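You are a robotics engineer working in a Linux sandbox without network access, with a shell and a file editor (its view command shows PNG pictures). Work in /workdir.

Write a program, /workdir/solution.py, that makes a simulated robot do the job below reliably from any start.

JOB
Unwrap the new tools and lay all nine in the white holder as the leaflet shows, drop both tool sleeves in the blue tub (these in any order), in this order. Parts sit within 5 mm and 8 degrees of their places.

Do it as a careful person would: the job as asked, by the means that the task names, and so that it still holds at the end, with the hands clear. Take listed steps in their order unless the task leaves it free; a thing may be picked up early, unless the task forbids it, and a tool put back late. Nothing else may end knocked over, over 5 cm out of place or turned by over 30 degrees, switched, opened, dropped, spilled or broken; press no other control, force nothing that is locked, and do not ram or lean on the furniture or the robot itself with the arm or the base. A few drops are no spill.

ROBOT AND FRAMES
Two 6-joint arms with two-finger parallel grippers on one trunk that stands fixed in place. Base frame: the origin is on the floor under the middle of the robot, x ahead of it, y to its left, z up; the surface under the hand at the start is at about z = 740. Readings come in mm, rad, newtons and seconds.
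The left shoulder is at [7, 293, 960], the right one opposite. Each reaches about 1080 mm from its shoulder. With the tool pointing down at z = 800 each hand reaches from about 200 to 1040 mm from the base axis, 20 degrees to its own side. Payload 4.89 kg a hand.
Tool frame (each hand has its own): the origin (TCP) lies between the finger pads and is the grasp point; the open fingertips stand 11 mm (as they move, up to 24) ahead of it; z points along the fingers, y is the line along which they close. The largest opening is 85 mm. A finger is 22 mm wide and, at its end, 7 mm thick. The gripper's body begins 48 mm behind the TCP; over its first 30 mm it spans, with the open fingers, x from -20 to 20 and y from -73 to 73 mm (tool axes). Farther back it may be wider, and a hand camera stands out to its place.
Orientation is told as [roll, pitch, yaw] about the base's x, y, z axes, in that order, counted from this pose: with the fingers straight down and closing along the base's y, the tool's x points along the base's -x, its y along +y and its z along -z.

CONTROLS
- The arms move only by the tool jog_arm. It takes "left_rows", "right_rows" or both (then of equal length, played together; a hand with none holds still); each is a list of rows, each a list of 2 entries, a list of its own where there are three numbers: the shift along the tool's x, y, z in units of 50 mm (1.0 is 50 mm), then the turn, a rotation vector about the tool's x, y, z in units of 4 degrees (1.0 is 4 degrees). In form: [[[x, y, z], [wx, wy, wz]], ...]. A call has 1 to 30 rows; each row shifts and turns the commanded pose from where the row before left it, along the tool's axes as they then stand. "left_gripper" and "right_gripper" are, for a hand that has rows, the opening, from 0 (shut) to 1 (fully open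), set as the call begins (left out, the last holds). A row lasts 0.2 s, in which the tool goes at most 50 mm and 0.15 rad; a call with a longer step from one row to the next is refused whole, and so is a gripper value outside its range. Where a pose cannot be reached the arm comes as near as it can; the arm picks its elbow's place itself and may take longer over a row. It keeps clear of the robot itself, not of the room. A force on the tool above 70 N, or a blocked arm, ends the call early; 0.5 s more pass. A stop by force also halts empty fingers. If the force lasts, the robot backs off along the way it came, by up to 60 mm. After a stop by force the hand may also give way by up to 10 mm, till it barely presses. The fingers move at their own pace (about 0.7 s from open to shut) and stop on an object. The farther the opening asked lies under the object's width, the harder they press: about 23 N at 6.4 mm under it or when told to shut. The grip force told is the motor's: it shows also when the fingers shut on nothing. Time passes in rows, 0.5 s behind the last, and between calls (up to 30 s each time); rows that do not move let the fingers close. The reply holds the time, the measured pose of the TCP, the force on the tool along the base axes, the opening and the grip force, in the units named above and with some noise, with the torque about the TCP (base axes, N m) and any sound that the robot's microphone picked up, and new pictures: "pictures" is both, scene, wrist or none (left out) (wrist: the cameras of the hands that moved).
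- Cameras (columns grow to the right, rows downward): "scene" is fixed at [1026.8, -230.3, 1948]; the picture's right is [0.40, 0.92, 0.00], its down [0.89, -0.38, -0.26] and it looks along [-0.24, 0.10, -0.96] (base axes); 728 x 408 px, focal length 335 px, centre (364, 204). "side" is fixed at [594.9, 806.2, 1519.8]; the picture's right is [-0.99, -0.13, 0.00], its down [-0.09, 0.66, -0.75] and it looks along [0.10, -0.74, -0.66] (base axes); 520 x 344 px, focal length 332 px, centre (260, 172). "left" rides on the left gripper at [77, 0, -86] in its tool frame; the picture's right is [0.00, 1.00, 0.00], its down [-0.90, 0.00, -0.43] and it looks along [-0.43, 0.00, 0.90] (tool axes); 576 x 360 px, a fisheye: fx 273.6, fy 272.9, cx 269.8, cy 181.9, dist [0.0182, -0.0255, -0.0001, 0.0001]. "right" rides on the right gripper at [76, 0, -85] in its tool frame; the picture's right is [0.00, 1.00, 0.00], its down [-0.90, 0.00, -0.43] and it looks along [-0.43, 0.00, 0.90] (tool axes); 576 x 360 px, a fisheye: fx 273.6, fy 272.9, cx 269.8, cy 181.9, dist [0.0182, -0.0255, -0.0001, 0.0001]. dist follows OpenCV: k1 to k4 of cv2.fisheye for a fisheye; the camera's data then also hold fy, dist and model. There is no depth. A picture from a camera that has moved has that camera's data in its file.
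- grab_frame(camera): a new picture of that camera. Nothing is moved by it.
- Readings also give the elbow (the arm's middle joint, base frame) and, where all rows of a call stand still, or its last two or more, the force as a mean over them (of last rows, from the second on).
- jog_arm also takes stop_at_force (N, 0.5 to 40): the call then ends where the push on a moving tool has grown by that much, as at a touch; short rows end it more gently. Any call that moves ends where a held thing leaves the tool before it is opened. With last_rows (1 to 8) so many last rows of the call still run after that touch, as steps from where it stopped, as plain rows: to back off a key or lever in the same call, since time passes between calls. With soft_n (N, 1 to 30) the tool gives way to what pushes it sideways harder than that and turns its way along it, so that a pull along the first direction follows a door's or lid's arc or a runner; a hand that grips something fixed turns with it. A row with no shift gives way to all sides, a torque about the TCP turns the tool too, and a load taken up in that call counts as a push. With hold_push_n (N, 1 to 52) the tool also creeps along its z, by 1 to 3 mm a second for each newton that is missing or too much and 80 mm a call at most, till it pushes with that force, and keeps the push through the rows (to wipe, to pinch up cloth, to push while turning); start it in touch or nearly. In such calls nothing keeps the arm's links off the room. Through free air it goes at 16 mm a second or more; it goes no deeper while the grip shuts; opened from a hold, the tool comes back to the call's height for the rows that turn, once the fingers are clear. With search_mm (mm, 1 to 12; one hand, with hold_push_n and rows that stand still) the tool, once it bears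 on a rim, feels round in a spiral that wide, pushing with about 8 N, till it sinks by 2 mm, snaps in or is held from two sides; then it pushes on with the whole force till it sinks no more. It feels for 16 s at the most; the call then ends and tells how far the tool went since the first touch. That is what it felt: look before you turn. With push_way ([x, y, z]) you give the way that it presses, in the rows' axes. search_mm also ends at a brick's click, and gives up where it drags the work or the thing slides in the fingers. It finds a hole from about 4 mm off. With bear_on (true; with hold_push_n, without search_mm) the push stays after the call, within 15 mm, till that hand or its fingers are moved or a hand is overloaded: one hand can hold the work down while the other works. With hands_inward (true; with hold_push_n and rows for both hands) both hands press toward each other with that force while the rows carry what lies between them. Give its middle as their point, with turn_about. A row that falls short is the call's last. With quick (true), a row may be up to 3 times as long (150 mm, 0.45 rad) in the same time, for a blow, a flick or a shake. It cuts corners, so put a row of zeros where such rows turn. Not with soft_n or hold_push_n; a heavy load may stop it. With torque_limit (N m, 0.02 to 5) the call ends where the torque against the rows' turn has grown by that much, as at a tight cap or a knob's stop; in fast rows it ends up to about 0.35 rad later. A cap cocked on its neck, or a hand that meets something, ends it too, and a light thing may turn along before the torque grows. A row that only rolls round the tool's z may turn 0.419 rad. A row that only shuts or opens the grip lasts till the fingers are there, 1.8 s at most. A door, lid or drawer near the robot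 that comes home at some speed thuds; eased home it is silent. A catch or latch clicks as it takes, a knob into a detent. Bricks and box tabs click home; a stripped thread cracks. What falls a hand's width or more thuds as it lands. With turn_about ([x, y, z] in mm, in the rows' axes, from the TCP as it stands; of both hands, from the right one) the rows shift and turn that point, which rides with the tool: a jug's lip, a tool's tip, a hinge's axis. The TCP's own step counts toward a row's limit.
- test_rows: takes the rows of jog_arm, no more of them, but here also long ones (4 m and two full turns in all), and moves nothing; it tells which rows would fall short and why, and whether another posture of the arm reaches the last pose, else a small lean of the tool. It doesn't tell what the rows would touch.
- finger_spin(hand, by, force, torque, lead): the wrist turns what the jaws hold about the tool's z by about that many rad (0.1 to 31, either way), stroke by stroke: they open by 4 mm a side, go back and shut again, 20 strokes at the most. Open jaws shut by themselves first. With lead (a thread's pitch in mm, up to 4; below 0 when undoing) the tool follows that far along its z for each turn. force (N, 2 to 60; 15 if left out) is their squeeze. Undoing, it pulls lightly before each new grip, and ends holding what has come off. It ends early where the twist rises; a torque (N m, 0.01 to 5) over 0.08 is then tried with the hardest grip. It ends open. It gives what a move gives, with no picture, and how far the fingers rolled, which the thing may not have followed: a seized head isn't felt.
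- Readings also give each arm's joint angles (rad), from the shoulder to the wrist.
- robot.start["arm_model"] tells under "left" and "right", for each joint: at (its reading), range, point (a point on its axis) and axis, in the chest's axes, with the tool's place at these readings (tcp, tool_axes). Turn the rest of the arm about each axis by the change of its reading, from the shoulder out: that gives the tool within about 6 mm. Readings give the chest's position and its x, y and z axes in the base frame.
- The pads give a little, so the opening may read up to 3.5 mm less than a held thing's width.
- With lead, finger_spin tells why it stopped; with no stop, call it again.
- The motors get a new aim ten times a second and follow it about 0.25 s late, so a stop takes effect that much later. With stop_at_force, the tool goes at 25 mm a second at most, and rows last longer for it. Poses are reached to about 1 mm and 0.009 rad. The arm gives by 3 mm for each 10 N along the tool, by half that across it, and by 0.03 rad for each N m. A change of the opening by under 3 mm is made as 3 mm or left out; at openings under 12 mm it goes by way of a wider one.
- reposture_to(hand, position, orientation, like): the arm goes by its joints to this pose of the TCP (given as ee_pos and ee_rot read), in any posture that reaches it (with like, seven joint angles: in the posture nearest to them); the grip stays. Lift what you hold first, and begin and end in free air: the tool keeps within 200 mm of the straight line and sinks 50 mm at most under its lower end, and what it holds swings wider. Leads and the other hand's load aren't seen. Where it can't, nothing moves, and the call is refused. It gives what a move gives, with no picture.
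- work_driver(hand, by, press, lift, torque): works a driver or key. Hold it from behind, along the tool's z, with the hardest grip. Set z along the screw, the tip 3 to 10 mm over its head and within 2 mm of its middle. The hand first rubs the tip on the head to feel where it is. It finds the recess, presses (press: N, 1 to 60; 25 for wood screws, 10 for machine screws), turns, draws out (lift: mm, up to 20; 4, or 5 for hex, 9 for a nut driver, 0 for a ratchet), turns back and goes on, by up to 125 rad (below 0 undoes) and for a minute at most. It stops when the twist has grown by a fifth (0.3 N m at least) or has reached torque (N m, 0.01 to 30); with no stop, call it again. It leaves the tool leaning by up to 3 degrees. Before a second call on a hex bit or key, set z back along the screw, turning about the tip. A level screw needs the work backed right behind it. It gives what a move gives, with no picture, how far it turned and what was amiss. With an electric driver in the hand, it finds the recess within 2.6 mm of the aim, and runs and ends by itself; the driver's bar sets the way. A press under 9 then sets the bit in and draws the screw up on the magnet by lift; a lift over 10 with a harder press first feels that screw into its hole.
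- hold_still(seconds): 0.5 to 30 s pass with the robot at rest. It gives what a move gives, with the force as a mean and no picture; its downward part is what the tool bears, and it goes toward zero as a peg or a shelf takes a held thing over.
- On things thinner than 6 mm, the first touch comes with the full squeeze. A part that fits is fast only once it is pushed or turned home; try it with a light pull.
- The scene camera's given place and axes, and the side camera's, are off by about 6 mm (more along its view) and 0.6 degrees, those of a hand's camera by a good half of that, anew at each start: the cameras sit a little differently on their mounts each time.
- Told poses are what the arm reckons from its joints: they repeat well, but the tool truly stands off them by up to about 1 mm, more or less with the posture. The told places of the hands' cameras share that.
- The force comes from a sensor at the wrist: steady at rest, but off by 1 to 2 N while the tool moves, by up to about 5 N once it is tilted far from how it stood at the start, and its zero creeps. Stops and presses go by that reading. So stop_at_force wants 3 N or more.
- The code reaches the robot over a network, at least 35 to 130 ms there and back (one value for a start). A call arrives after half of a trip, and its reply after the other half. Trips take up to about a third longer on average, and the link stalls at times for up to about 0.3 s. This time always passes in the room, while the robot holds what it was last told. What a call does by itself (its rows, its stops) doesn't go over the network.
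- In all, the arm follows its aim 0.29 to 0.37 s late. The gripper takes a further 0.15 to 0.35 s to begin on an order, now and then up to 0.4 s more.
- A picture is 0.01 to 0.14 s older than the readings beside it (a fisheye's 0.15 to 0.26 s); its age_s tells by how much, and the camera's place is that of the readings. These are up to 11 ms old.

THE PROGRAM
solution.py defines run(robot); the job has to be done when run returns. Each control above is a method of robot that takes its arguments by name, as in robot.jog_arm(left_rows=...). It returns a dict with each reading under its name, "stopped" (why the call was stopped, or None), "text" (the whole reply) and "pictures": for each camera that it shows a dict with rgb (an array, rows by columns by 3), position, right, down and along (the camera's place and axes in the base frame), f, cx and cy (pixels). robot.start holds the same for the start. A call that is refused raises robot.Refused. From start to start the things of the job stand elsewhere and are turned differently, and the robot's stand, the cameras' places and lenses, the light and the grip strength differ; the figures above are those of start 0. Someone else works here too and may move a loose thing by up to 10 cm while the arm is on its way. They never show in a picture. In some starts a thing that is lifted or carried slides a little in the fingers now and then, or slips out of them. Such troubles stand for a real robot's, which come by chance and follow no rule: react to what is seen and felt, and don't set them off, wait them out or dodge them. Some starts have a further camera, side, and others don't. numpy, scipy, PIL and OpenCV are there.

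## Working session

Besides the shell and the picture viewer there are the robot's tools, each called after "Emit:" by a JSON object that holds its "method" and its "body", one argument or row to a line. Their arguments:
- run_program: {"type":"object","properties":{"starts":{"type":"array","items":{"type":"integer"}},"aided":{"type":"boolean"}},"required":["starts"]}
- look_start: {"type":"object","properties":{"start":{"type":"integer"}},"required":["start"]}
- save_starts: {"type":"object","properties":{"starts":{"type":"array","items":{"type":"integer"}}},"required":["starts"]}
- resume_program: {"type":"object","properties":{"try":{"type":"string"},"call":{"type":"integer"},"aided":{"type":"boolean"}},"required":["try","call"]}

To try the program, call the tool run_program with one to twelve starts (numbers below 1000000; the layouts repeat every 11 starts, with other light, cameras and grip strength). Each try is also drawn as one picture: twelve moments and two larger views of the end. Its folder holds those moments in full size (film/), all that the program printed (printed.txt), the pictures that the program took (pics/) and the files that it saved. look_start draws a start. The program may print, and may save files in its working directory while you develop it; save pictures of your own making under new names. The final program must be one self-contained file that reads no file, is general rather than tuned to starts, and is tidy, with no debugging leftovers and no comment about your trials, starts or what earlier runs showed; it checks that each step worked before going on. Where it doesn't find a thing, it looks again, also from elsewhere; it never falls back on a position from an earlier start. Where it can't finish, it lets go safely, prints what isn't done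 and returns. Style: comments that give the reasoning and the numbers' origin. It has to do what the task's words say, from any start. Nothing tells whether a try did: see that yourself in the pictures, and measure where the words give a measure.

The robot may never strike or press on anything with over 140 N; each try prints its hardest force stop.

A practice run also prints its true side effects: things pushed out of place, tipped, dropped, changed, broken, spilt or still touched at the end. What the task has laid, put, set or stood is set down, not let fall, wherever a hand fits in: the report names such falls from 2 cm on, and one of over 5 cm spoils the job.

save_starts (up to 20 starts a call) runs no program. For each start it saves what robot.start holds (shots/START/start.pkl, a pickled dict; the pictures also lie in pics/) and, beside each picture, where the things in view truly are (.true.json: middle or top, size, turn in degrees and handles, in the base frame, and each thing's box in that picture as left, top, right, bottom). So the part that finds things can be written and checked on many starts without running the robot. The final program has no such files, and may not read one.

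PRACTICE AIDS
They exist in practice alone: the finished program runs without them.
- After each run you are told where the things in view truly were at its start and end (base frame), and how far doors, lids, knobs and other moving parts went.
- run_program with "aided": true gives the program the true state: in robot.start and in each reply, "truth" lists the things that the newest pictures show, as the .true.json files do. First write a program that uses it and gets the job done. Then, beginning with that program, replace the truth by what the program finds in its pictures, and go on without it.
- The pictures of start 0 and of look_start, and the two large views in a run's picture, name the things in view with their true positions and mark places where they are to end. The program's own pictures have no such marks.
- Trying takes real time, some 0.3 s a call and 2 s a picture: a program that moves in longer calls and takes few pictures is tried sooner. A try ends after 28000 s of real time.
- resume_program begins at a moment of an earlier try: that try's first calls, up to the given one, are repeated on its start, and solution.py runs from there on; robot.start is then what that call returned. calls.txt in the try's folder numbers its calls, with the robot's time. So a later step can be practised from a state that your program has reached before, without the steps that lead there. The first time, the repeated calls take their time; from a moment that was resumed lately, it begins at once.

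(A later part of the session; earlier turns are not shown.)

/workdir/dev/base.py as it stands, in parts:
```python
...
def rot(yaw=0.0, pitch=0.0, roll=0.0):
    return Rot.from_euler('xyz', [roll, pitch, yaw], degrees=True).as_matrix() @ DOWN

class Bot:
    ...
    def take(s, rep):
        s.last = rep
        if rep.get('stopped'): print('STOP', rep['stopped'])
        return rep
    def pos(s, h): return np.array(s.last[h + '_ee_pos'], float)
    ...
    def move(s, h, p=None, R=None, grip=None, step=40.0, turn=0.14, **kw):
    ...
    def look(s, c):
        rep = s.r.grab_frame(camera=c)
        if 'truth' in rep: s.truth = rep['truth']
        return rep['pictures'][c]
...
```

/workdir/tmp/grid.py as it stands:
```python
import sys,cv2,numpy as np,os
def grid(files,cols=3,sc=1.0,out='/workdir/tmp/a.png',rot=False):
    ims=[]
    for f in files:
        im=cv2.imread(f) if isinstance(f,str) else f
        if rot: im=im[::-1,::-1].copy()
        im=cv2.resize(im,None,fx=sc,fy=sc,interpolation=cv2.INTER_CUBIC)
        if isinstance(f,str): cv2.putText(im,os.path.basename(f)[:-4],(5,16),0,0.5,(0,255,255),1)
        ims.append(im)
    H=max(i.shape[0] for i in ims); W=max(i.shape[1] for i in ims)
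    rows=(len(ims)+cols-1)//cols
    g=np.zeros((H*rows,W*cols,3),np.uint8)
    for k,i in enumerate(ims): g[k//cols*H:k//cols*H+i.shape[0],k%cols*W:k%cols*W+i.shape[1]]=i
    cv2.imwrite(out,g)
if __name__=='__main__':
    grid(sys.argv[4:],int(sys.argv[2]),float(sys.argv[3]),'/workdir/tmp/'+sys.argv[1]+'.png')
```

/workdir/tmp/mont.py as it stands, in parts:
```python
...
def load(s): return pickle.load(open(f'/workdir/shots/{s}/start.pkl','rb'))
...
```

View /workdir/tmp/a.png

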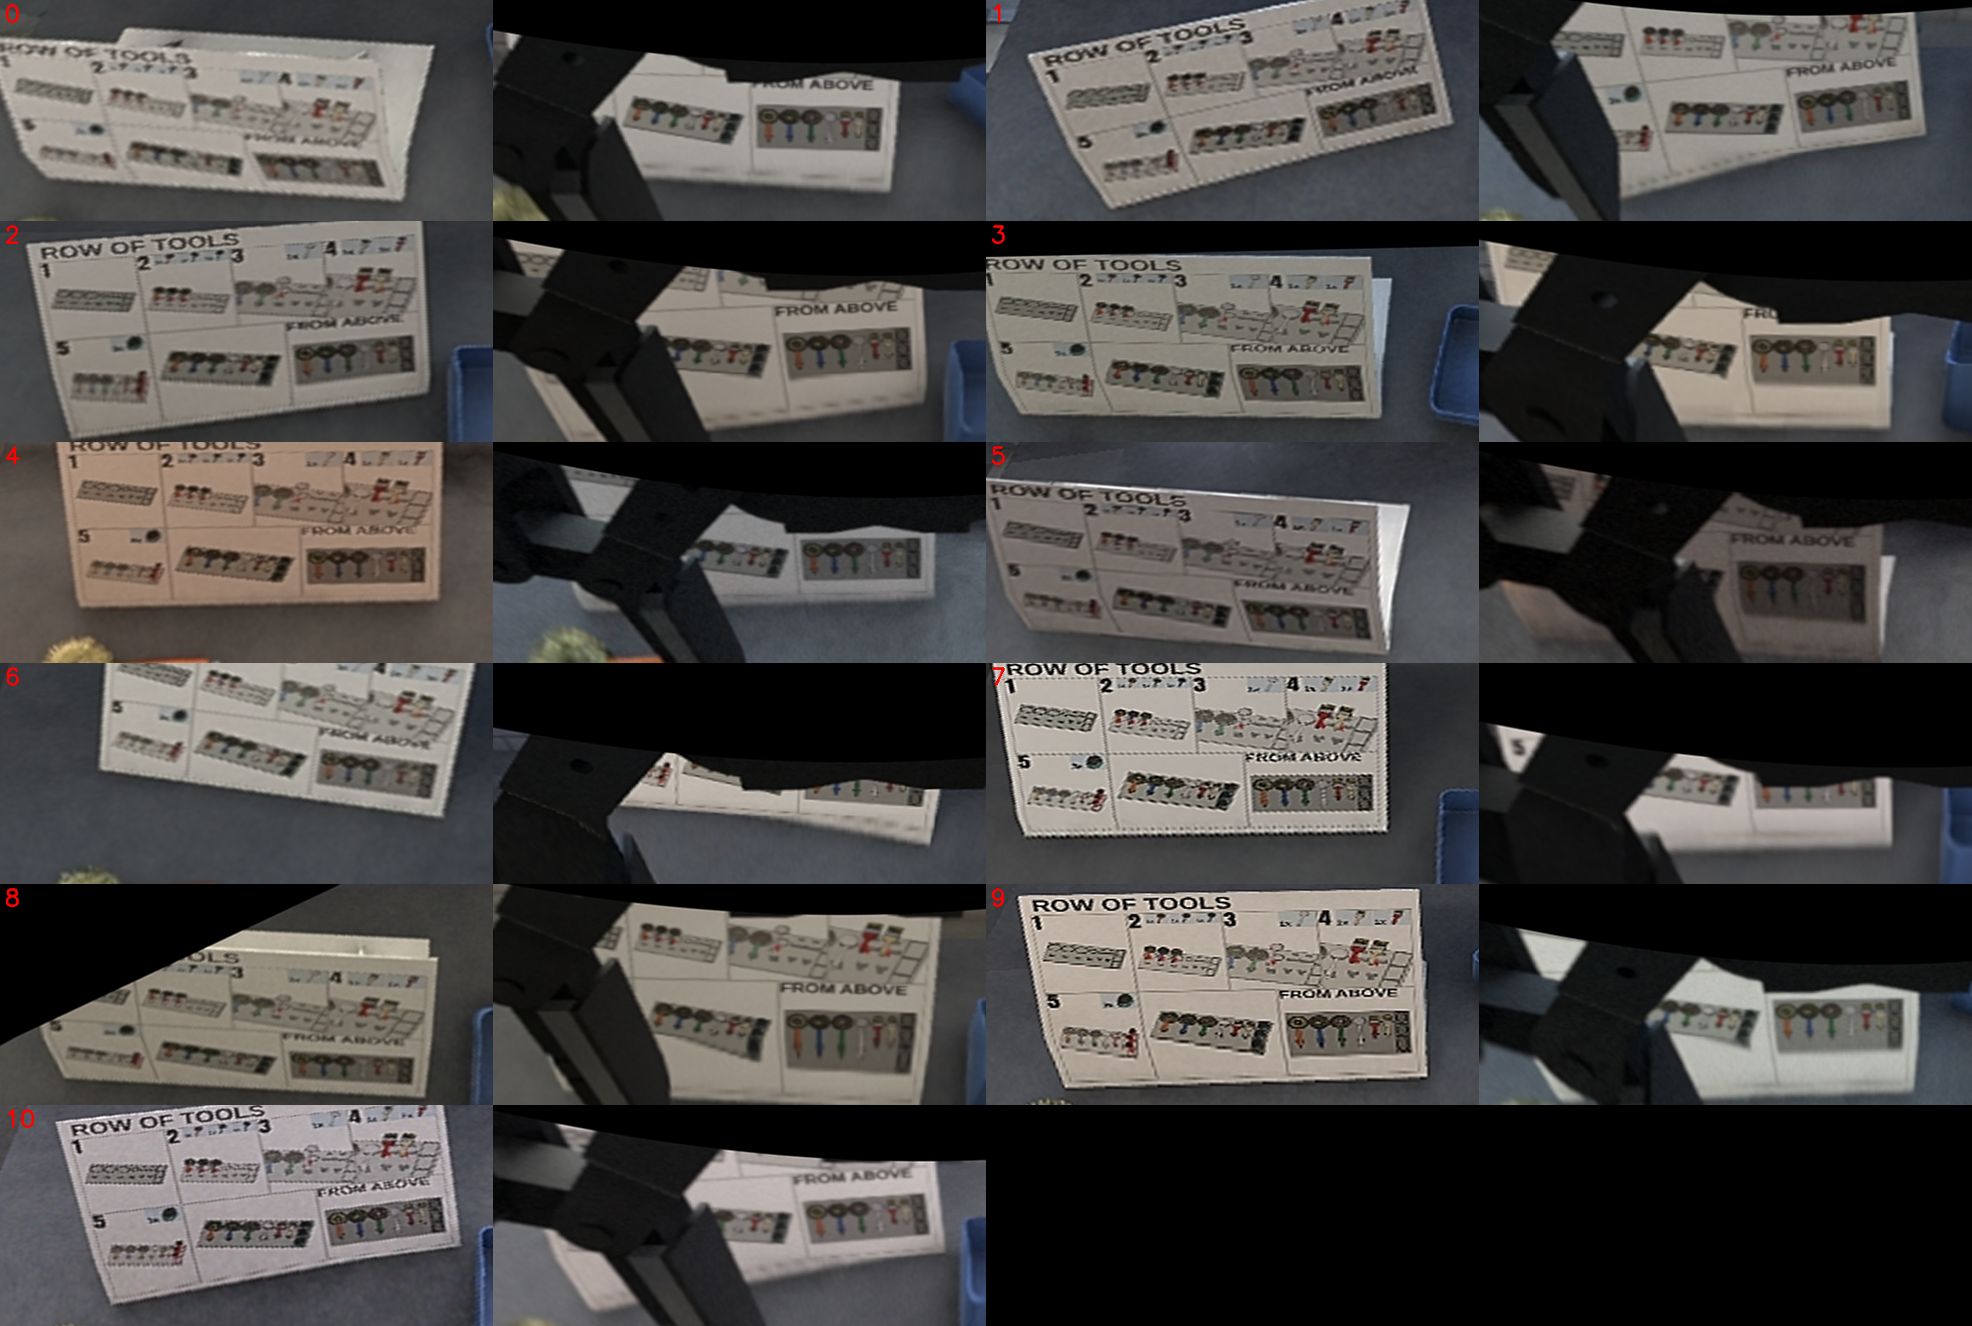

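Emit:
{"method": "run_program", "body": {
  "starts": [0],
  "aided": true
}}

```text
start 0: the program ran to its end; ended at 87 s after 69 calls; force stops 0; side effects: row sleeve is still touched; picture: runs/004_start0/film.png
truly, at the start (base frame, mm): blue-handled pot brush middle [620.0, 331.0, 754.0], turned 87.0 degrees; green-handled pot brush middle [740.0, 350.0, 754.0], turned 90.0 degrees; orange-handled pot brush middle [881.0, 369.0, 754.0], turned 84.0 degrees; gravy ladle middle [613.0, -492.0, 746.0], turned 90.0 degrees; cream basting brush middle [709.0, -440.0, 746.0], turned 89.0 degrees; red basting brush middle [785.0, -510.0, 746.0], turned 84.0 degrees; teal vegetable brush middle [941.0, -345.0, 752.0], turned 175.0 degrees; teal vegetable brush middle [895.0, -474.0, 752.0], turned -117.0 degrees; teal vegetable brush middle [1063.0, -536.0, 752.0], turned 40.0 degrees; tool sleeve middle [613.0, -505.0, 746.0]; blue tub middle [1054.0, -187.0, 777.0], turned -163.0 degrees; tool sleeve middle [713.0, -474.0, 746.0]
truly, at the end (base frame, mm): blue-handled pot brush middle [620.0, 331.0, 754.0], turned 87.0 degrees; green-handled pot brush middle [740.0, 350.0, 754.0], turned 90.0 degrees; orange-handled pot brush middle [881.0, 369.0, 754.0], turned 84.0 degrees; gravy ladle middle [612.0, -475.0, 746.0], turned 90.0 degrees; cream basting brush middle [710.0, -440.0, 746.0], turned 90.0 degrees; red basting brush middle [785.0, -510.0, 746.0], turned 84.0 degrees; teal vegetable brush middle [941.0, -345.0, 752.0], turned 175.0 degrees; teal vegetable brush middle [895.0, -474.0, 752.0], turned -117.0 degrees; teal vegetable brush middle [1063.0, -536.0, 752.0], turned 40.0 degrees; tool sleeve middle [610.0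, -763.0, 766.0]; blue tub middle [1054.0, -187.0, 777.0], turned -163.0 degrees; tool sleeve middle [713.0, -474.0, 746.0]; tea towel middle [892.0, -768.0, 760.0], its own corners [[1004.0, -843.0, 769.0], [1004.0, -694.0, 745.0], [791.0, -694.0, 745.0], [782.0, -839.0, 764.0]], 25% lying open; white towel tub middle [893.0, -770.0, 765.0], turned -90.0 degrees
, [613.0, -624.0, 749.0], [653.0, -392.0, 743.0]], 'top_z': 775.0}
    {'name': 'tool sleeve', 'centre': [713.0, -474.0, 746.0], 'corners': [[681.0, -389.0, 741.0], [714.0, -565.0, 742.0], [718.0, -565.0, 742.0], [740.0, -387.0, 740.0]], 'top_z': 760.0}
 right t 67.8 p [613.2, -609.6, 799.8] r [0.004, 0.005, 1.571] F [-0.1, 0.0, -0.2] M [-0.01, 0.01, 0.0] w 1.6 g 22.6
    {'name': 'gravy ladle', 'centre': [612.0, -475.0, 756.0], 'yaw': 91.0, 'tilt': 4}
 right t 69.8 p [612.6, -598.9, 839.6] r [-0.009, 0.0, 1.571] F [0.7, -0.3, -0.5] M [0.0, 0.09, -0.02] w 1.6 g 22.4
    {'name': 'gravy ladle', 'centre': [612.0, -473.0, 758.0], 'yaw': 91.0, 'tilt': 2}
 right t 71.5 p [612.9, -583.9, 870.3] r [0.0, -0.004, 1.571] F [0.2, -0.4, -0.6] M [0.03, 0.03, 0.0] w 1.6 g 23.0
    {'name': 'gravy ladle', 'centre': [612.0, -474.0, 756.0], 'yaw': 91.0, 'tilt': 4}
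 right t 73.2 p [613.2, -573.9, 899.4] r [0.004, 0.005, 1.571] F [0.3, -0.3, -0.3] M [0.0, 0.04, -0.01] w 1.6 g 22.9
    {'name': 'gravy ladle', 'centre': [611.0, -474.0, 754.0], 'yaw': 91.0, 'tilt': 6}
 right t 74.5 p [613.5, -584.0, 915.5] r [-0.002, -0.003, 1.571] F [0.2, 0.3, -0.5] M [-0.07, 0.06, -0.02] w 1.6 g 22.9
    {'name': 'gravy ladle', 'centre': [612.0, -475.0, 748.0], 'yaw': 90.0, 'tilt': 11}
 right t 76.2 p [612.8, -614.2, 915.5] r [-0.002, -0.003, 1.571] F [0.0, 0.4, -0.4] M [-0.06, 0.01, 0.01] w 1.6 g 22.8
    {'name': 'gravy ladle', 'centre': [612.0, -475.0, 747.0], 'yaw': 90.0, 'tilt': 12}
 right t 78.1 p [613.1, -654.3, 899.3] r [0.003, 0.004, 1.571] F [0.1, 0.4, -0.2] M [-0.07, 0.02, 0.03] w 1.6 g 23.1
    {'name': 'gravy ladle', 'centre': [612.0, -475.0, 746.0], 'yaw': 90.0, 'tilt': 13}
 right t 80.3 p [612.7, -693.5, 880.2] r [0.002, -0.002, 1.571] F [-0.4, 0.2, 0.2] M [-0.04, -0.06, 0.01] w 1.6 g 22.8
    {'name': 'gravy ladle', 'centre': [612.0, -475.0, 746.0], 'yaw': 90.0, 'tilt': 13}
 right t 82.4 p [613.1, -743.9, 859.5] r [-0.003, 0.005, 1.571] F [0.2, 0.4, -0.1] M [-0.08, 0.04, -0.01] w 1.6 g 22.2
    {'name': 'gravy ladle', 'centre': [612.0, -475.0, 746.0], 'yaw': 90.0, 'tilt': 13}
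 right t 84.7 p [612.7, -804.5, 830.3] r [0.002, -0.009, 1.571] F [0.3, 0.3, -0.2] M [-0.05, 0.07, 0.03] w 1.6 g 22.8
    {'name': 'gravy ladle', 'centre': [612.0, -475.0, 746.0], 'yaw': 90.0, 'tilt': 13}
 right t 86.8 p [613.6, -853.9, 800.0] r [-0.002, 0.003, 1.571] F [0.1, -0.2, 0.0] M [0.01, 0.0, 0.01] w 1.6 g 23.3
    {'name': 'gravy ladle', 'centre': [612.0, -475.0, 746.0], 'yaw': 90.0, 'tilt': 13}
```

```bash
cd /workdir; head -26 runs/004_start0/printed.txt | cut -c1-200; python3 - <<'E'
import sys,glob; sys.path.insert(0,'tmp')
from grid import grid
L=sorted(glob.glob('runs/004_start0/pics/*left.png'))[1:];R=sorted(glob.glob('runs/004_start0/pics/*right.png'))[1:]
grid(L[:2]+R+L[2:5]+L[6:10]+L[-1:],3,1.0,'tmp/a.png',True)
E
```

```text
STOP stopped in row 4 (right hand): the force on the tool changed by as much as was asked; the commanded pose now lies on the row's line, as far along as the tool got
85 right t 7.0 p [780.2, -399.6, 763.7] r [0.0, -0.005, 1.571] F [0.3, 0.1, 0.8] M [-0.02, 0.03, 0.0] w 85.3 g 0.2
    right t 8.1 p [780.3, -399.7, 764.0] r [-0.002, -0.005, 1.571] F [0.3, 0.3, 0.7] M [-0.05, 0.03, 0.0] w 85.3 g 0.0
STOP stopped in row 9 (right hand): the force on the tool changed by as much as was asked; the commanded pose now lies on the row's line, as far along as the tool got
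70 right t 14.6 p [780.8, -400.2, 757.5] r [0.0, -0.004, 1.571] F [0.0, 0.0, 1.1] M [-0.01, 0.08, 0.0] w 70.5 g 0.1
    right t 15.7 p [780.9, -400.2, 757.6] r [0.0, -0.005, 1.571] F [-0.2, 0.0, 1.3] M [-0.03, 0.05, 0.01] w 70.5 g 0.1
STOP stopped in row 11 (right hand): the force on the tool changed by as much as was asked; the commanded pose now lies on the row's line, as far along as the tool got
55 right t 22.4 p [779.8, -399.9, 760.6] r [-0.002, -0.004, 1.571] F [0.5, -0.3, 0.9] M [0.0, 0.01, 0.03] w 55.1 g 0.2
    right t 23.5 p [779.8, -399.9, 760.6] r [-0.002, -0.004, 1.571] F [0.5, 0.0, 0.6] M [-0.03, 0.03, 0.03] w 55.1 g 0.0
STOP stopped in row 10 (right hand): the force on the tool changed by as much as was asked; the commanded pose now lies on the row's line, as far along as the tool got
40 right t 29.8 p [780.3, -399.9, 763.1] r [-0.001, -0.004, 1.571] F [-0.1, -0.4, 0.4] M [0.05, -0.02, 0.01] w 40.5 g 0.1
    right t 30.9 p [780.3, -399.9, 763.1] r [0.0, -0.004, 1.571] F [0.1, -0.2, 0.0] M [0.01, 0.0, 0.01] w 40.5 g 0.0
STOP stopped in row 8 (right hand): the force on the tool changed by as much as was asked; the commanded pose now lies on the row's line, as far along as the tool got
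25 right t 36.8 p [780.4, -400.1, 764.6] r [0.0, -0.004, 1.571] F [0.1, 0.2, 1.2] M [-0.05, 0.02, 0.01] w 25.1 g 0.0
    right t 37.9 p [780.4, -400.1, 764.7] r [0.0, -0.004, 1.571] F [0.4, 0.2, 0.2] M [-0.04, 0.06, 0.01] w 25.1 g 0.0
STOP stopped in row 7 (right hand): the force on the tool changed by as much as was asked; the commanded pose now lies on the row's line, as far along as the tool got
10 right t 43.8 p [780.7, -399.8, 764.9] r [-0.002, -0.004, 1.571] F [0.0, -0.3, 1.5] M [0.03, 0.0, 0.02] w 10.5 g 0.0
    right t 44.9 p [780.7, -399.8, 765.0] r [-0.002, -0.004, 1.571] F [0.0, -0.5, 0.4] M [0.07, 0.0, 0.03] w 10.5 g 0.1
STOP stopped in row 8 (right hand): the force on the tool changed by as much as was asked; the commanded pose now lies on the row's line, as far along as the tool got
0 right t 50.9 p [779.7, -399.7, 764.6] r [-0.002, -0.003, 1.571] F [-0.1, -0.2, 1.1] M [0.01, -0.01, 0.03] w 0.0 g 16.8
    right t 52.0 p [779.7, -399.7, 764.6] r [-0.002, -0.003, 1.571] F [0.0, 0.0, 0.4] M [-0.03, 0.02, 0.02] w 0.0 g 17.1
 left t 60.4 p [612.8, -289.8, 800.1] r [-0.002, -0.522, -1.566] F [-0.2, -0.3, 1.9] M [0.19, 0.0, 0.01] w 85.3 g 0.0
 left t 62.1 p [649.3, -329.9, 859.2] r [0.004, -0.351, -1.579] F [0.0, -0.4, 0.8] M [0.08, 0.02, -0.03] w 85.3 g 0.0
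 right t 66.0 p [612.5, -613.5, 765.2] r [0.002, -0.005, 1.571] F [-0.3, 0.0, 1.2] M [0.01, -0.05, 0.0] w 1.6 g 22.9
    {'name': 'gravy ladle', 'centre': [612.0, -477.0, 746.0], 'yaw': 91.0, 'tilt': 13}
    {'name': 'tool sleeve', 'centre': [614.0, -507.0, 749.0], 'corners': [[575.0, -391.0, 746.0], [613.0, -624.0, 748.0], [613.0, -624.0, 749.0], [653.0, -392.0, 743.0]], 'top_z': 775.0}
```

View /workdir/tmp/a.png

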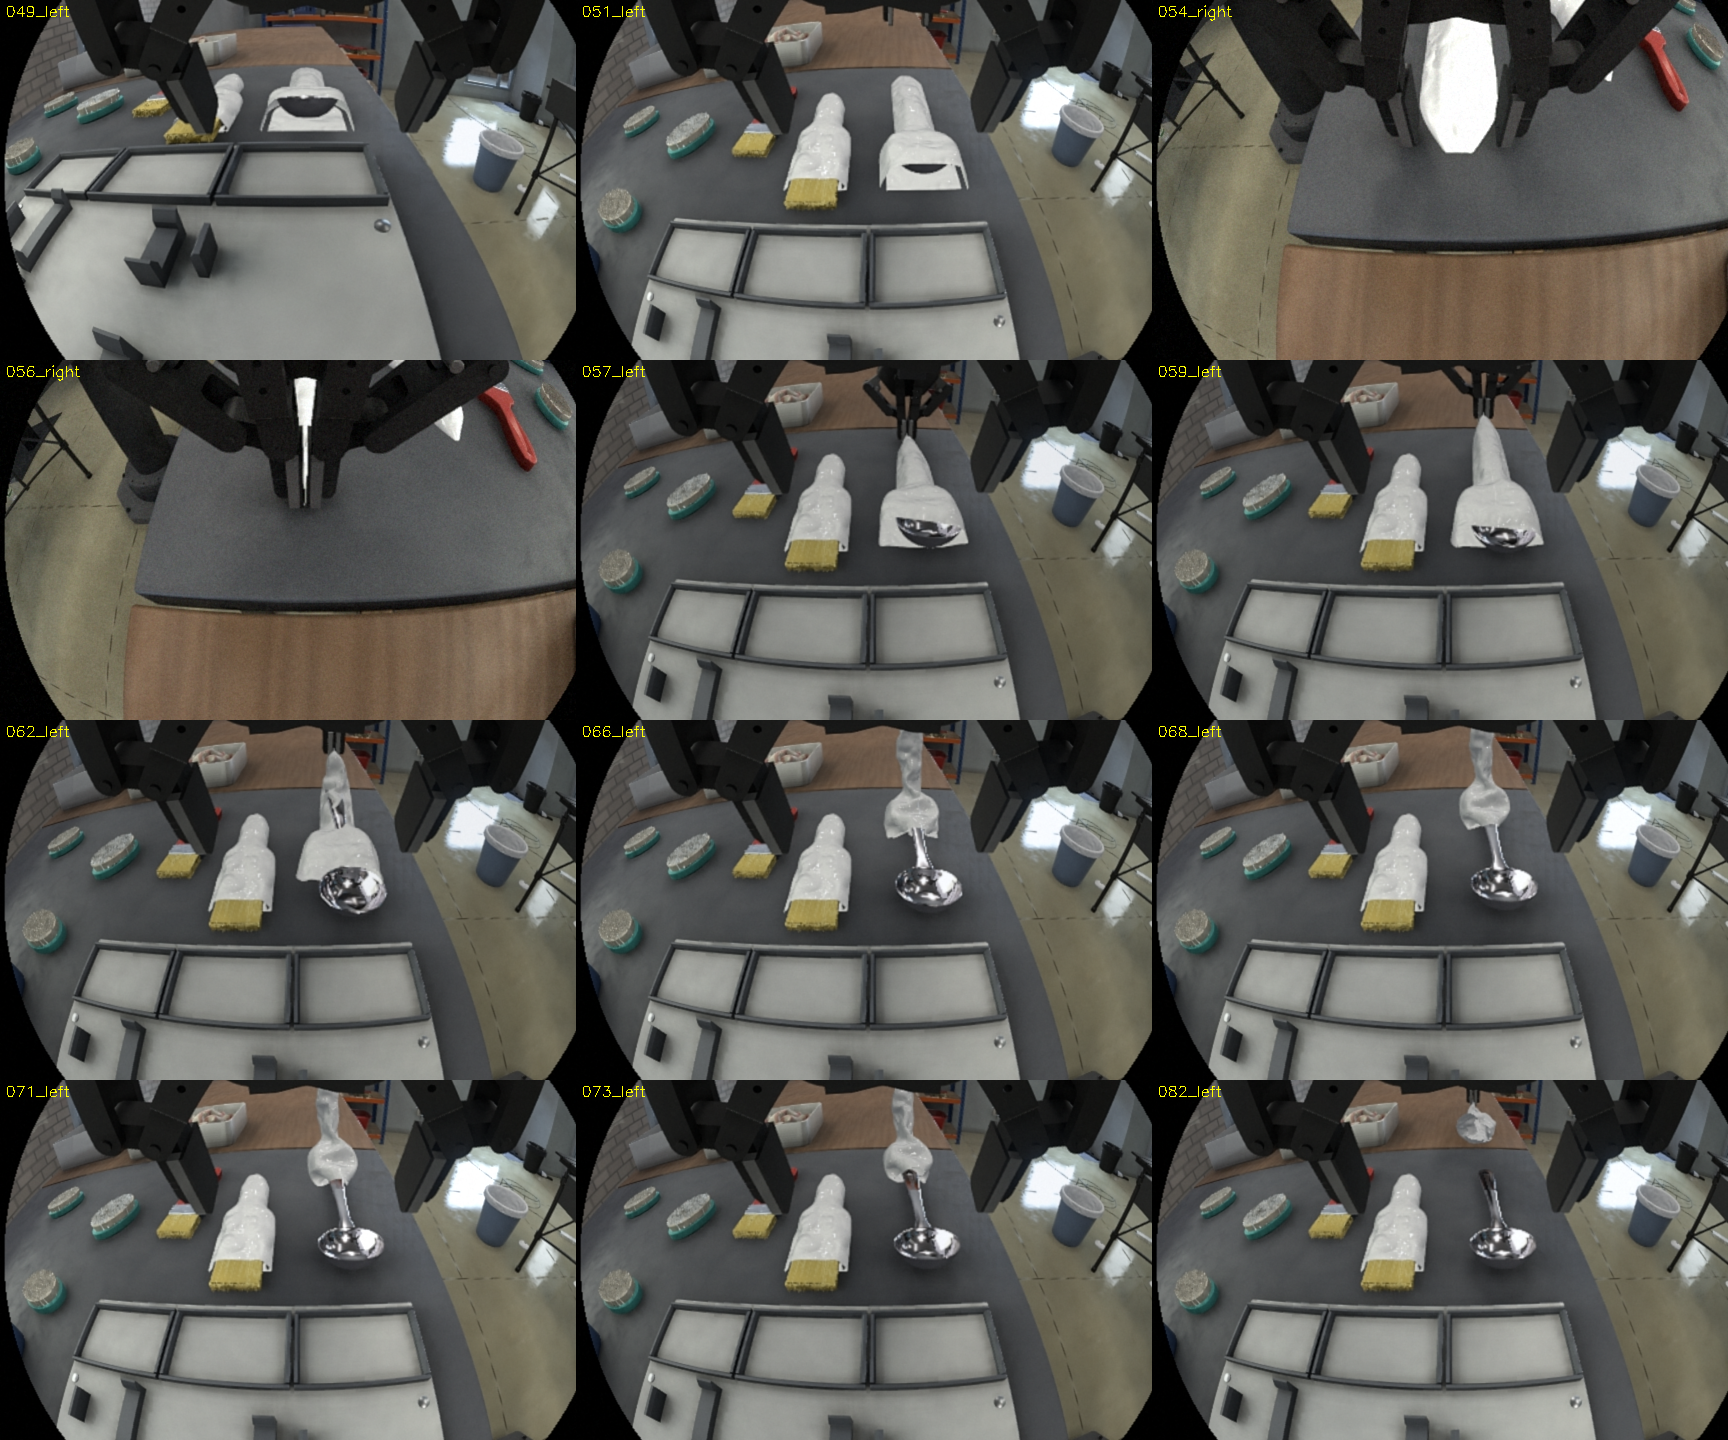

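```bash
cd /workdir; ls -l --time-style=full-iso runs/004_start0 runs/003_start0 | cut -c30-; ls -l --time-style=full-iso runs/004_start0/pics/*.png | cut -c30- | head -30; head -c 1500 runs/004_start0/calls.txt; ls -l --time-style=full-iso dev
```

```text
607 1970-01-01 00:00:00.000000000 +0000 calls.txt
096 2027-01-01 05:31:14.388527969 +0000 film
022 1970-01-01 00:00:00.000000000 +0000 film.png
096 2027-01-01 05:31:09.216548602 +0000 pics
394 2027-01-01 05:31:09.224527751 +0000 printed.txt
870 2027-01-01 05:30:31.476700938 +0000 solution.py



296 1970-01-01 00:00:00.000000000 +0000 calls.txt
096 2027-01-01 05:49:58.504575382 +0000 film
791 1970-01-01 00:00:00.000000000 +0000 film.png
096 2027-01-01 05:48:12.008570890 +0000 pics
895 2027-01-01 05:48:12.016570891 +0000 printed.txt
328 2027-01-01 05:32:50.952417209 +0000 solution.py
58 1970-01-01 00:00:00.000000000 +0000 runs/004_start0/pics/000_left.png
89 1970-01-01 00:00:00.000000000 +0000 runs/004_start0/pics/000_right.png
54 1970-01-01 00:00:00.000000000 +0000 runs/004_start0/pics/000_scene.png
82 1970-01-01 00:00:00.000000000 +0000 runs/004_start0/pics/000_side.png
37 1970-01-01 00:00:00.000000000 +0000 runs/004_start0/pics/049_left.png
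83 1970-01-01 00:00:00.000000000 +0000 runs/004_start0/pics/051_left.png
31 1970-01-01 00:00:00.000000000 +0000 runs/004_start0/pics/054_right.png
07 1970-01-01 00:00:00.000000000 +0000 runs/004_start0/pics/056_right.png
96 1970-01-01 00:00:00.000000000 +0000 runs/004_start0/pics/057_left.png
24 1970-01-01 00:00:00.000000000 +0000 runs/004_start0/pics/059_left.png
25 1970-01-01 00:00:00.000000000 +0000 runs/004_start0/pics/062_left.png
97 1970-01-01 00:00:00.000000000 +0000 runs/004_start0/pics/064_left.png
07 1970-01-01 00:00:00.000000000 +0000 runs/004_start0/pics/066_left.png
51 1970-01-01 00:00:00.000000000 +0000 runs/004_start0/pics/068_left.png
66 1970-01-01 00:00:00.000000000 +0000 runs/004_start0/pics/071_left.png
92 1970-01-01 00:00:00.000000000 +0000 runs/004_start0/pics/073_left.png
93 1970-01-01 00:00:00.000000000 +0000 runs/004_start0/pics/075_left.png
00 1970-01-01 00:00:00.000000000 +0000 runs/004_start0/pics/078_left.png
52 1970-01-01 00:00:00.000000000 +0000 runs/004_start0/pics/080_left.png
92 1970-01-01 00:00:00.000000000 +0000 runs/004_start0/pics/082_left.png
1 3.2 s jog_arm
2 4.5 s jog_arm
3 5.6 s jog_arm
4 7.0 s jog_arm
5 8.1 s hold_still
6 9.1 s jog_arm
7 11.1 s jog_arm
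8 12.1 s jog_arm
9 14.6 s jog_arm
10 15.7 s hold_still
11 16.7 s jog_arm
12 18.5 s jog_arm
13 19.5 s jog_arm
14 22.4 s jog_arm
15 23.5 s hold_still
16 24.5 s jog_arm
17 26.3 s jog_arm
18 27.3 s jog_arm
19 29.8 s jog_arm
20 30.9 s hold_still
21 31.9 s jog_arm
22 33.7 s jog_arm
23 34.7 s jog_arm
24 36.8 s jog_arm
25 37.9 s hold_still
26 38.9 s jog_arm
27 40.7 s jog_arm
28 41.7 s jog_arm
29 43.8 s jog_arm
30 44.9 s hold_still
31 45.9 s jog_arm
32 47.7 s jog_arm
33 48.7 s jog_arm
34 50.9 s jog_arm
35 52.0 s hold_still
36 53.0 s jog_arm
37 55.4 s jog_arm
38 58.6 s jog_arm
39 60.4 s jog_arm
40 60.5 s grab_frame
41 62.1 s jog_arm
42 62.3 s grab_frame
43 63.7 s jog_arm
44 63.8 s grab_frame
45 66.0 s jog_arm
46 66.1 s grab_frame
47 66.2 s grab_frame
48 67.8 s jog_arm
49 67.9 s grab_frame
50 69.8 s jog_arm
51 69.9 s grab_frame
52 71.5 s jog_arm
53 71.6 s grab_frame
54 73.2 s jog_arm
55 73.3 s grab_frame
56 74.5 s jog_arm
57 74.6 s grab_frame
58 76.2 s jog_arm
59 76.3 s grab_frame
60 78.1 s jog_arm
61 78.2 s grab_frame
62 80.3 s jog_arm
63 80.4 s grab_frame
64 82.4 s jog_arm
65 82.5 s grab_frame
66 84.7 s jog_arm
67 84.8 s grab_frame
68 86.8 s jog_arm
69 87.0 s grab_frame
total 12
-rw-r--r-- 1 agent agent 2072 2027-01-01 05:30:11.074146455 +0000 base.py
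-rw-r--r-- 1 agent agent  798 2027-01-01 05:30:11.076257127 +0000 e1.py
-rw-r--r-- 1 agent agent 1256 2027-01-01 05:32:31.384531216 +0000 e2.py
```

```bash
cd /workdir
cat > dev/e3.py <<'E'
def run(robot):
    b = Bot(robot)
    t0 = time.time()
    tr = robot.start['truth']
    sl = np.array(min(t['centre'] for t in tr if t['name'] == 'tool sleeve')[:2])
    o = np.round((sl - [613, -505]) / 50) * 50
    data = []
    def view(h, cam, z, yaw, grip=None, pitch=0):
        R = rot(yaw, pitch)
        p = np.array([cam[0] + o[0], cam[1] + o[1], z]) 
        b.move(h, p, R, grip=grip); b.take(robot.hold_still(seconds=0.5))
        pic = b.look(h)
        data.append(dict(hand=h, pic=pic, pos=b.pos(h), R=b.R(h), w=b.last[h + '_width'], truth=b.truth, o=o))
    b.move('right', (600, -550, 1050), rot())
    for a in [((720,-20),1000,0),((720,50),900,0),((700,50),900,90),((700,-20),900,-90),((720,-150),900,0),((700,-150),880,-90),((700,-150),880,90),((700,100),840,0),((700,0),840,0),((660,-100),830,0),
              ((750,340),980,0),((750,340),980,90),((740,340),860,90),((620,330),860,90),((860,360),860,90)]:
        view('left', *a)
    b.move('left', (600, 450, 1050), rot())
    for a in [((720,-200),1000,0),((720,-200),900,0),((700,-200),900,90),((700,-230),900,-90),((720,-100),900,0),((700,-100),880,90),((760,-220),830,0),((680,-220),830,0),((700,-220),840,90),((700,-260),840,-90),
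              ((750,-480),1000,0),((980,-450),980,0),((800,-500),900,90),((930,-420),880,0)]:
        view('right', *a)
    for w in [70, 55, 40, 25, 10, 0]:
        view('right', (670, -60), 840, 0, w)
    pickle.dump(data, open('data.pkl', 'wb'))
    print('real', time.time() - t0, 'sim', b.last['t'])
E
cat dev/base.py dev/e3.py > solution.py
```

```text
(no output)
```

Emit:
{"method": "run_program", "body": {
  "starts": [0,3,5,8],
  "aided": true
}}

```text
start 0: the program ran to its end; ended at 111 s after 107 calls; force stops 0; side effects: none; picture: runs/005_start0/film.png
truly, at the start (base frame, mm): blue-handled pot brush middle [620.0, 331.0, 754.0], turned 87.0 degrees; green-handled pot brush middle [740.0, 350.0, 754.0], turned 90.0 degrees; orange-handled pot brush middle [881.0, 369.0, 754.0], turned 84.0 degrees; gravy ladle middle [613.0, -492.0, 746.0], turned 90.0 degrees; cream basting brush middle [709.0, -440.0, 746.0], turned 89.0 degrees; red basting brush middle [785.0, -510.0, 746.0], turned 84.0 degrees; teal vegetable brush middle [941.0, -345.0, 752.0], turned 175.0 degrees; teal vegetable brush middle [895.0, -474.0, 752.0], turned -117.0 degrees; teal vegetable brush middle [1063.0, -536.0, 752.0], turned 40.0 degrees; tool sleeve middle [613.0, -505.0, 746.0]; blue tub middle [1054.0, -187.0, 777.0], turned -163.0 degrees; tool sleeve middle [713.0, -474.0, 746.0]
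truly, at the end (base frame, mm): blue-handled pot brush middle [620.0, 331.0, 754.0], turned 87.0 degrees; green-handled pot brush middle [740.0, 350.0, 754.0], turned 90.0 degrees; orange-handled pot brush middle [881.0, 369.0, 754.0], turned 84.0 degrees; gravy ladle middle [613.0, -492.0, 746.0], turned 90.0 degrees; cream basting brush middle [709.0, -440.0, 746.0], turned 89.0 degrees; red basting brush middle [785.0, -510.0, 746.0], turned 84.0 degrees; teal vegetable brush middle [941.0, -345.0, 752.0], turned 175.0 degrees; teal vegetable brush middle [895.0, -474.0, 752.0], turned -117.0 degrees; teal vegetable brush middle [1063.0, -536.0, 752.0], turned 40.0 degrees; tool sleeve middle [613.0, -505.0, 746.0]; blue tub middle [1054.0, -187.0, 777.0], turned -163.0 degrees; tool sleeve middle [713.0, -474.0, 746.0]
real 94.69148182868958 sim 110.7

start 3: the program ran to its end; ended at 138 s after 107 calls; force stops 0; side effects: none; picture: runs/005_start3/film.png
truly, at the start (base frame, mm): blue-handled pot brush middle [673.0, 591.0, 754.0], turned 88.0 degrees; green-handled pot brush middle [786.0, 546.0, 754.0], turned 84.0 degrees; orange-handled pot brush middle [917.0, 496.0, 754.0], turned 85.0 degrees; cream basting brush middle [902.0, -433.0, 746.0], turned 8.0 degrees; red basting brush middle [827.0, -249.0, 746.0], turned 87.0 degrees; teal vegetable brush middle [930.0, -197.0, 752.0], turned -174.0 degrees; teal vegetable brush middle [1024.0, -260.0, 752.0], turned 102.0 degrees; teal vegetable brush middle [1056.0, -389.0, 752.0], turned -134.0 degrees; tool sleeve middle [663.0, -305.0, 746.0]; blue tub middle [1039.0, -9.0, 777.0], turned -100.0 degrees; tool sleeve middle [763.0, -275.0, 745.0]
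truly, at the end (base frame, mm): blue-handled pot brush middle [673.0, 591.0, 754.0], turned 88.0 degrees; green-handled pot brush middle [786.0, 546.0, 754.0], turned 84.0 degrees; orange-handled pot brush middle [917.0, 496.0, 754.0], turned 85.0 degrees; gravy ladle middle [663.0, -293.0, 746.0], turned 90.0 degrees; cream basting brush middle [902.0, -433.0, 746.0], turned 8.0 degrees; red basting brush middle [827.0, -249.0, 746.0], turned 87.0 degrees; teal vegetable brush middle [930.0, -197.0, 752.0], turned -174.0 degrees; teal vegetable brush middle [1024.0, -260.0, 752.0], turned 102.0 degrees; teal vegetable brush middle [1056.0, -389.0, 752.0], turned -134.0 degrees; tool sleeve middle [663.0, -305.0, 746.0]; blue tub middle [1039.0, -9.0, 777.0], turned -100.0 degrees; tool sleeve middle [763.0, -275.0, 745.0]
real 103.10607767105103 sim 137.7

start 5: the program ran to its end; ended at 104 s after 107 calls; force stops 0; side effects: none; picture: runs/005_start5/film.png
truly, at the start (base frame, mm): blue-handled pot brush middle [609.0, 498.0, 754.0], turned 94.0 degrees; green-handled pot brush middle [734.0, 533.0, 754.0], turned 98.0 degrees; orange-handled pot brush middle [849.0, 514.0, 754.0], turned 92.0 degrees; gravy ladle middle [613.0, -342.0, 746.0], turned 90.0 degrees; cream basting brush middle [744.0, -458.0, 746.0], turned -170.0 degrees; red basting brush middle [785.0, -307.0, 746.0], turned 100.0 degrees; teal vegetable brush middle [937.0, -293.0, 752.0], turned -7.0 degrees; teal vegetable brush middle [885.0, -462.0, 752.0], turned -179.0 degrees; teal vegetable brush middle [968.0, -370.0, 752.0], turned 175.0 degrees; tool sleeve middle [613.0, -355.0, 746.0]; blue tub middle [1081.0, -132.0, 777.0], turned 160.0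 degrees; tool sleeve middle [713.0, -324.0, 745.0]
truly, at the end (base frame, mm): blue-handled pot brush middle [609.0, 498.0, 754.0], turned 94.0 degrees; green-handled pot brush middle [734.0, 533.0, 754.0], turned 98.0 degrees; orange-handled pot brush middle [849.0, 514.0, 754.0], turned 92.0 degrees; gravy ladle middle [613.0, -342.0, 746.0], turned 90.0 degrees; cream basting brush middle [744.0, -458.0, 746.0], turned -170.0 degrees; red basting brush middle [785.0, -307.0, 746.0], turned 100.0 degrees; teal vegetable brush middle [937.0, -293.0, 752.0], turned -7.0 degrees; teal vegetable brush middle [885.0, -462.0, 752.0], turned -179.0 degrees; teal vegetable brush middle [968.0, -370.0, 752.0], turned 175.0 degrees; tool sleeve middle [613.0, -355.0, 746.0]; blue tub middle [1081.0, -132.0, 777.0], turned 160.0 degrees; tool sleeve middle [713.0, -324.0, 745.0]; bottle pump leaflet middle [879.0, -20.0, 533.0], turned -90.0 degrees
real 86.8169493675232 sim 103.2

start 8: the program ran to its end; ended at 107 s after 107 calls; force stops 0; side effects: none; picture: runs/005_start8/film.png
truly, at the start (base frame, mm): blue-handled pot brush middle [557.0, 397.0, 754.0], turned 101.0 degrees; green-handled pot brush middle [687.0, 375.0, 754.0], turned 83.0 degrees; orange-handled pot brush middle [799.0, 414.0, 754.0], turned 92.0 degrees; gravy ladle middle [563.0, -443.0, 746.0], turned 90.0 degrees; cream basting brush middle [946.0, -402.0, 746.0], turned -84.0 degrees; red basting brush middle [694.0, -563.0, 746.0], turned 16.0 degrees; teal vegetable brush middle [746.0, -372.0, 752.0], turned 176.0 degrees; teal vegetable brush middle [824.0, -467.0, 752.0], turned 26.0 degrees; teal vegetable brush middle [940.0, -554.0, 752.0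], turned 54.0 degrees; tool sleeve middle [563.0, -455.0, 746.0]; blue tub middle [890.0, -165.0, 777.0], turned -93.0 degrees; tool sleeve middle [663.0, -425.0, 745.0]; tea towel middle [841.0, -718.0, 760.0], its own corners [[954.0, -793.0, 769.0], [954.0, -644.0, 745.0], [740.0, -644.0, 745.0], [732.0, -789.0, 764.0]], 25% lying open
truly, at the end (base frame, mm): blue-handled pot brush middle [557.0, 397.0, 754.0], turned 101.0 degrees; green-handled pot brush middle [687.0, 375.0, 754.0], turned 83.0 degrees; orange-handled pot brush middle [799.0, 414.0, 754.0], turned 92.0 degrees; gravy ladle middle [563.0, -443.0, 746.0], turned 90.0 degrees; cream basting brush middle [946.0, -402.0, 746.0], turned -84.0 degrees; red basting brush middle [694.0, -563.0, 746.0], turned 16.0 degrees; teal vegetable brush middle [746.0, -372.0, 752.0], turned 176.0 degrees; teal vegetable brush middle [824.0, -467.0, 752.0], turned 26.0 degrees; teal vegetable brush middle [940.0, -554.0, 752.0], turned 54.0 degrees; tool sleeve middle [563.0, -455.0, 746.0]; blue tub middle [890.0, -165.0, 777.0], turned -93.0 degrees; tool sleeve middle [663.0, -425.0, 745.0]
real 91.39297318458557 sim 107.4
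```

```bash
cd /workdir; ls -l --time-style=full-iso runs/*/printed.txt runs/*/solution.py runs/*/*.pkl| cut -c24-
```

```text
t     4394 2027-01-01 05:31:09.224527751 +0000 runs/003_start0/printed.txt
t     2870 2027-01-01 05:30:31.476700938 +0000 runs/003_start0/solution.py
t     5895 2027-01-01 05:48:12.016570891 +0000 runs/004_start0/printed.txt
t     3328 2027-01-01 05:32:50.952417209 +0000 runs/004_start0/solution.py
t 21866254 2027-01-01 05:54:31.752586907 +0000 runs/005_start0/data.pkl
t       33 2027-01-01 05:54:31.752586907 +0000 runs/005_start0/printed.txt
t     3590 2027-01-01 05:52:56.311761578 +0000 runs/005_start0/solution.py
t 21869337 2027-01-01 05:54:39.332587227 +0000 runs/005_start3/data.pkl
t       34 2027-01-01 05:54:39.332587227 +0000 runs/005_start3/printed.txt
t     3590 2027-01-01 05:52:55.150227208 +0000 runs/005_start3/solution.py
t 21878807 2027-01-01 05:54:23.896586576 +0000 runs/005_start5/data.pkl
t       32 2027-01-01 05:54:23.896586576 +0000 runs/005_start5/printed.txt
t     3590 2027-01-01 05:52:56.180472534 +0000 runs/005_start5/solution.py
t 21874728 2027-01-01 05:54:28.180586757 +0000 runs/005_start8/data.pkl
t       33 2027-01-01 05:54:28.180586757 +0000 runs/005_start8/printed.txt
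t     3590 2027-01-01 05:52:55.940549183 +0000 runs/005_start8/solution.py
```

```bash
cd /workdir
cat > tmp/geo.py <<'E'
import pickle,numpy as np,cv2,sys
sys.path.insert(0,'/workdir/tmp')
from grid import grid
def proj(p,P):
    d=np.asarray(P,float)-p['position']; x=d@p['right'];y=d@p['down'];z=d@p['along']
    if p.get('model')=='fisheye':
        r=np.hypot(x,y)+1e-9;t=np.arctan2(r,z);k=p['dist'];td=t*(1+k[0]*t**2+k[1]*t**4+k[2]*t**6+k[3]*t**8)
        td=np.where(t<1.3,td,9)
        return p['cx']+p['f']*x*td/r,p['cy']+p['fy']*y*td/r
    return p['cx']+p['f']*x/z,p['cy']+p['f']*y/z
def ortho(p,x0,x1,y0,y1,z,res,ticks=0):
    X,Y=np.meshgrid(np.arange(x1,x0,-res),np.arange(y1,y0,-res),indexing='ij')
    u,v=proj(p,np.stack([X,Y,X*0+z],-1))
    im=cv2.remap(p['rgb'][...,::-1],u.astype('f4'),v.astype('f4'),cv2.INTER_CUBIC)
    if ticks:
        for x in range(int(np.ceil(x0/ticks))*ticks,int(x1),ticks):
            r=int(round((x1-x)/res)); im[r:r+1,::6]=(0,0,255); cv2.putText(im,str(x),(2,r-2),0,0.4,(0,255,255),1)
        for y in range(int(np.ceil(y0/ticks))*ticks,int(y1),ticks):
            c=int(round((y1-y)/res)); im[::6,c:c+1]=(0,0,255); cv2.putText(im,str(y),(c+2,12),0,0.4,(0,255,255),1)
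    return im
E
python3 - <<'E'
import sys; sys.path.insert(0,'tmp')
from geo import *
D=pickle.load(open('runs/005_start0/data.pkl','rb'))
for i,d in enumerate(D): print(i,d['hand'],d['pic']['position'],d['w'],d['pic']['f'],d['pic']['cx'])
grid([ortho(D[i]['pic'],550,850,-380,230,748,0.35,50) for i in (0,15)],1,1)
E
```

```text
0 left [ 643.   -19.4 1085.8] 85.3 273.6 269.8
1 left [643.   50.7 986.6] 85.3 273.6 269.8
2 left [700.5 -26.1 986.2] 85.3 273.6 269.8
3 left [768.8  -6.8 986.2] 85.3 273.6 269.8
4 left [ 644.  -150.6  986.9] 85.3 273.6 269.8
5 left [700.8 -72.  966.4] 85.3 273.6 269.8
6 left [ 767.9 -185.2  966. ] 85.3 273.6 269.8
7 left [ 767.1 -185.6  966. ] 85.3 273.6 269.8
8 left [ 766.6 -186.4  966.1] 85.3 273.6 269.8
9 left [ 765.8 -186.6  966. ] 85.3 273.6 269.8
10 left [ 765.4 -185.6  965.8] 85.3 273.6 269.8
11 left [ 765.2 -183.2  967. ] 85.3 273.6 269.8
12 left [ 765.  -181.4  967.2] 85.3 273.6 269.8
13 left [ 763.7 -178.8  967. ] 85.3 273.6 269.8
14 left [ 764.7 -176.4  966.7] 85.3 273.6 269.8
15 right [ 625.8 -255.3 1091.8] 85.3 273.6 269.8
16 right [ 625.8 -255.3 1091.8] 85.3 273.6 269.8
17 right [ 626.  -256.  1091.2] 85.3 273.6 269.8
18 right [ 626.  -256.  1091.2] 85.3 273.6 269.8
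19 right [ 626.  -256.  1091.2] 85.3 273.6 269.8
20 right [ 626.  -256.  1091.2] 85.3 273.6 269.8
21 right [ 626.  -256.2 1090.4] 85.3 273.6 269.8
22 right [ 626.  -256.2 1090.4] 85.3 273.6 269.8
23 right [ 626.  -256.2 1090.4] 85.3 273.6 269.8
24 right [ 682.5 -190.8  948.1] 85.3 273.6 269.8
25 right [ 682.8 -460.3 1088.5] 85.3 273.6 269.8
26 right [ 864.9 -452.  1068.1] 85.3 273.6 269.8
27 right [ 801.1 -577.5  984.9] 85.3 273.6 269.8
28 right [ 854.4 -421.7  964.1] 85.3 273.6 269.8
29 right [ 712.  -221.8  945.2] 70.5 273.6 269.8
30 right [ 711.5 -221.4  945.6] 55.1 273.6 269.8
31 right [ 711.6 -221.3  945.2] 40.0 273.6 269.8
32 right [ 711.9 -221.4  945.1] 25.1 273.6 269.8
33 right [ 711.2 -221.4  945.4] 10.0 273.6 269.8
34 right [ 711.5 -221.4  945.1] 0.0 273.6 269.8
```

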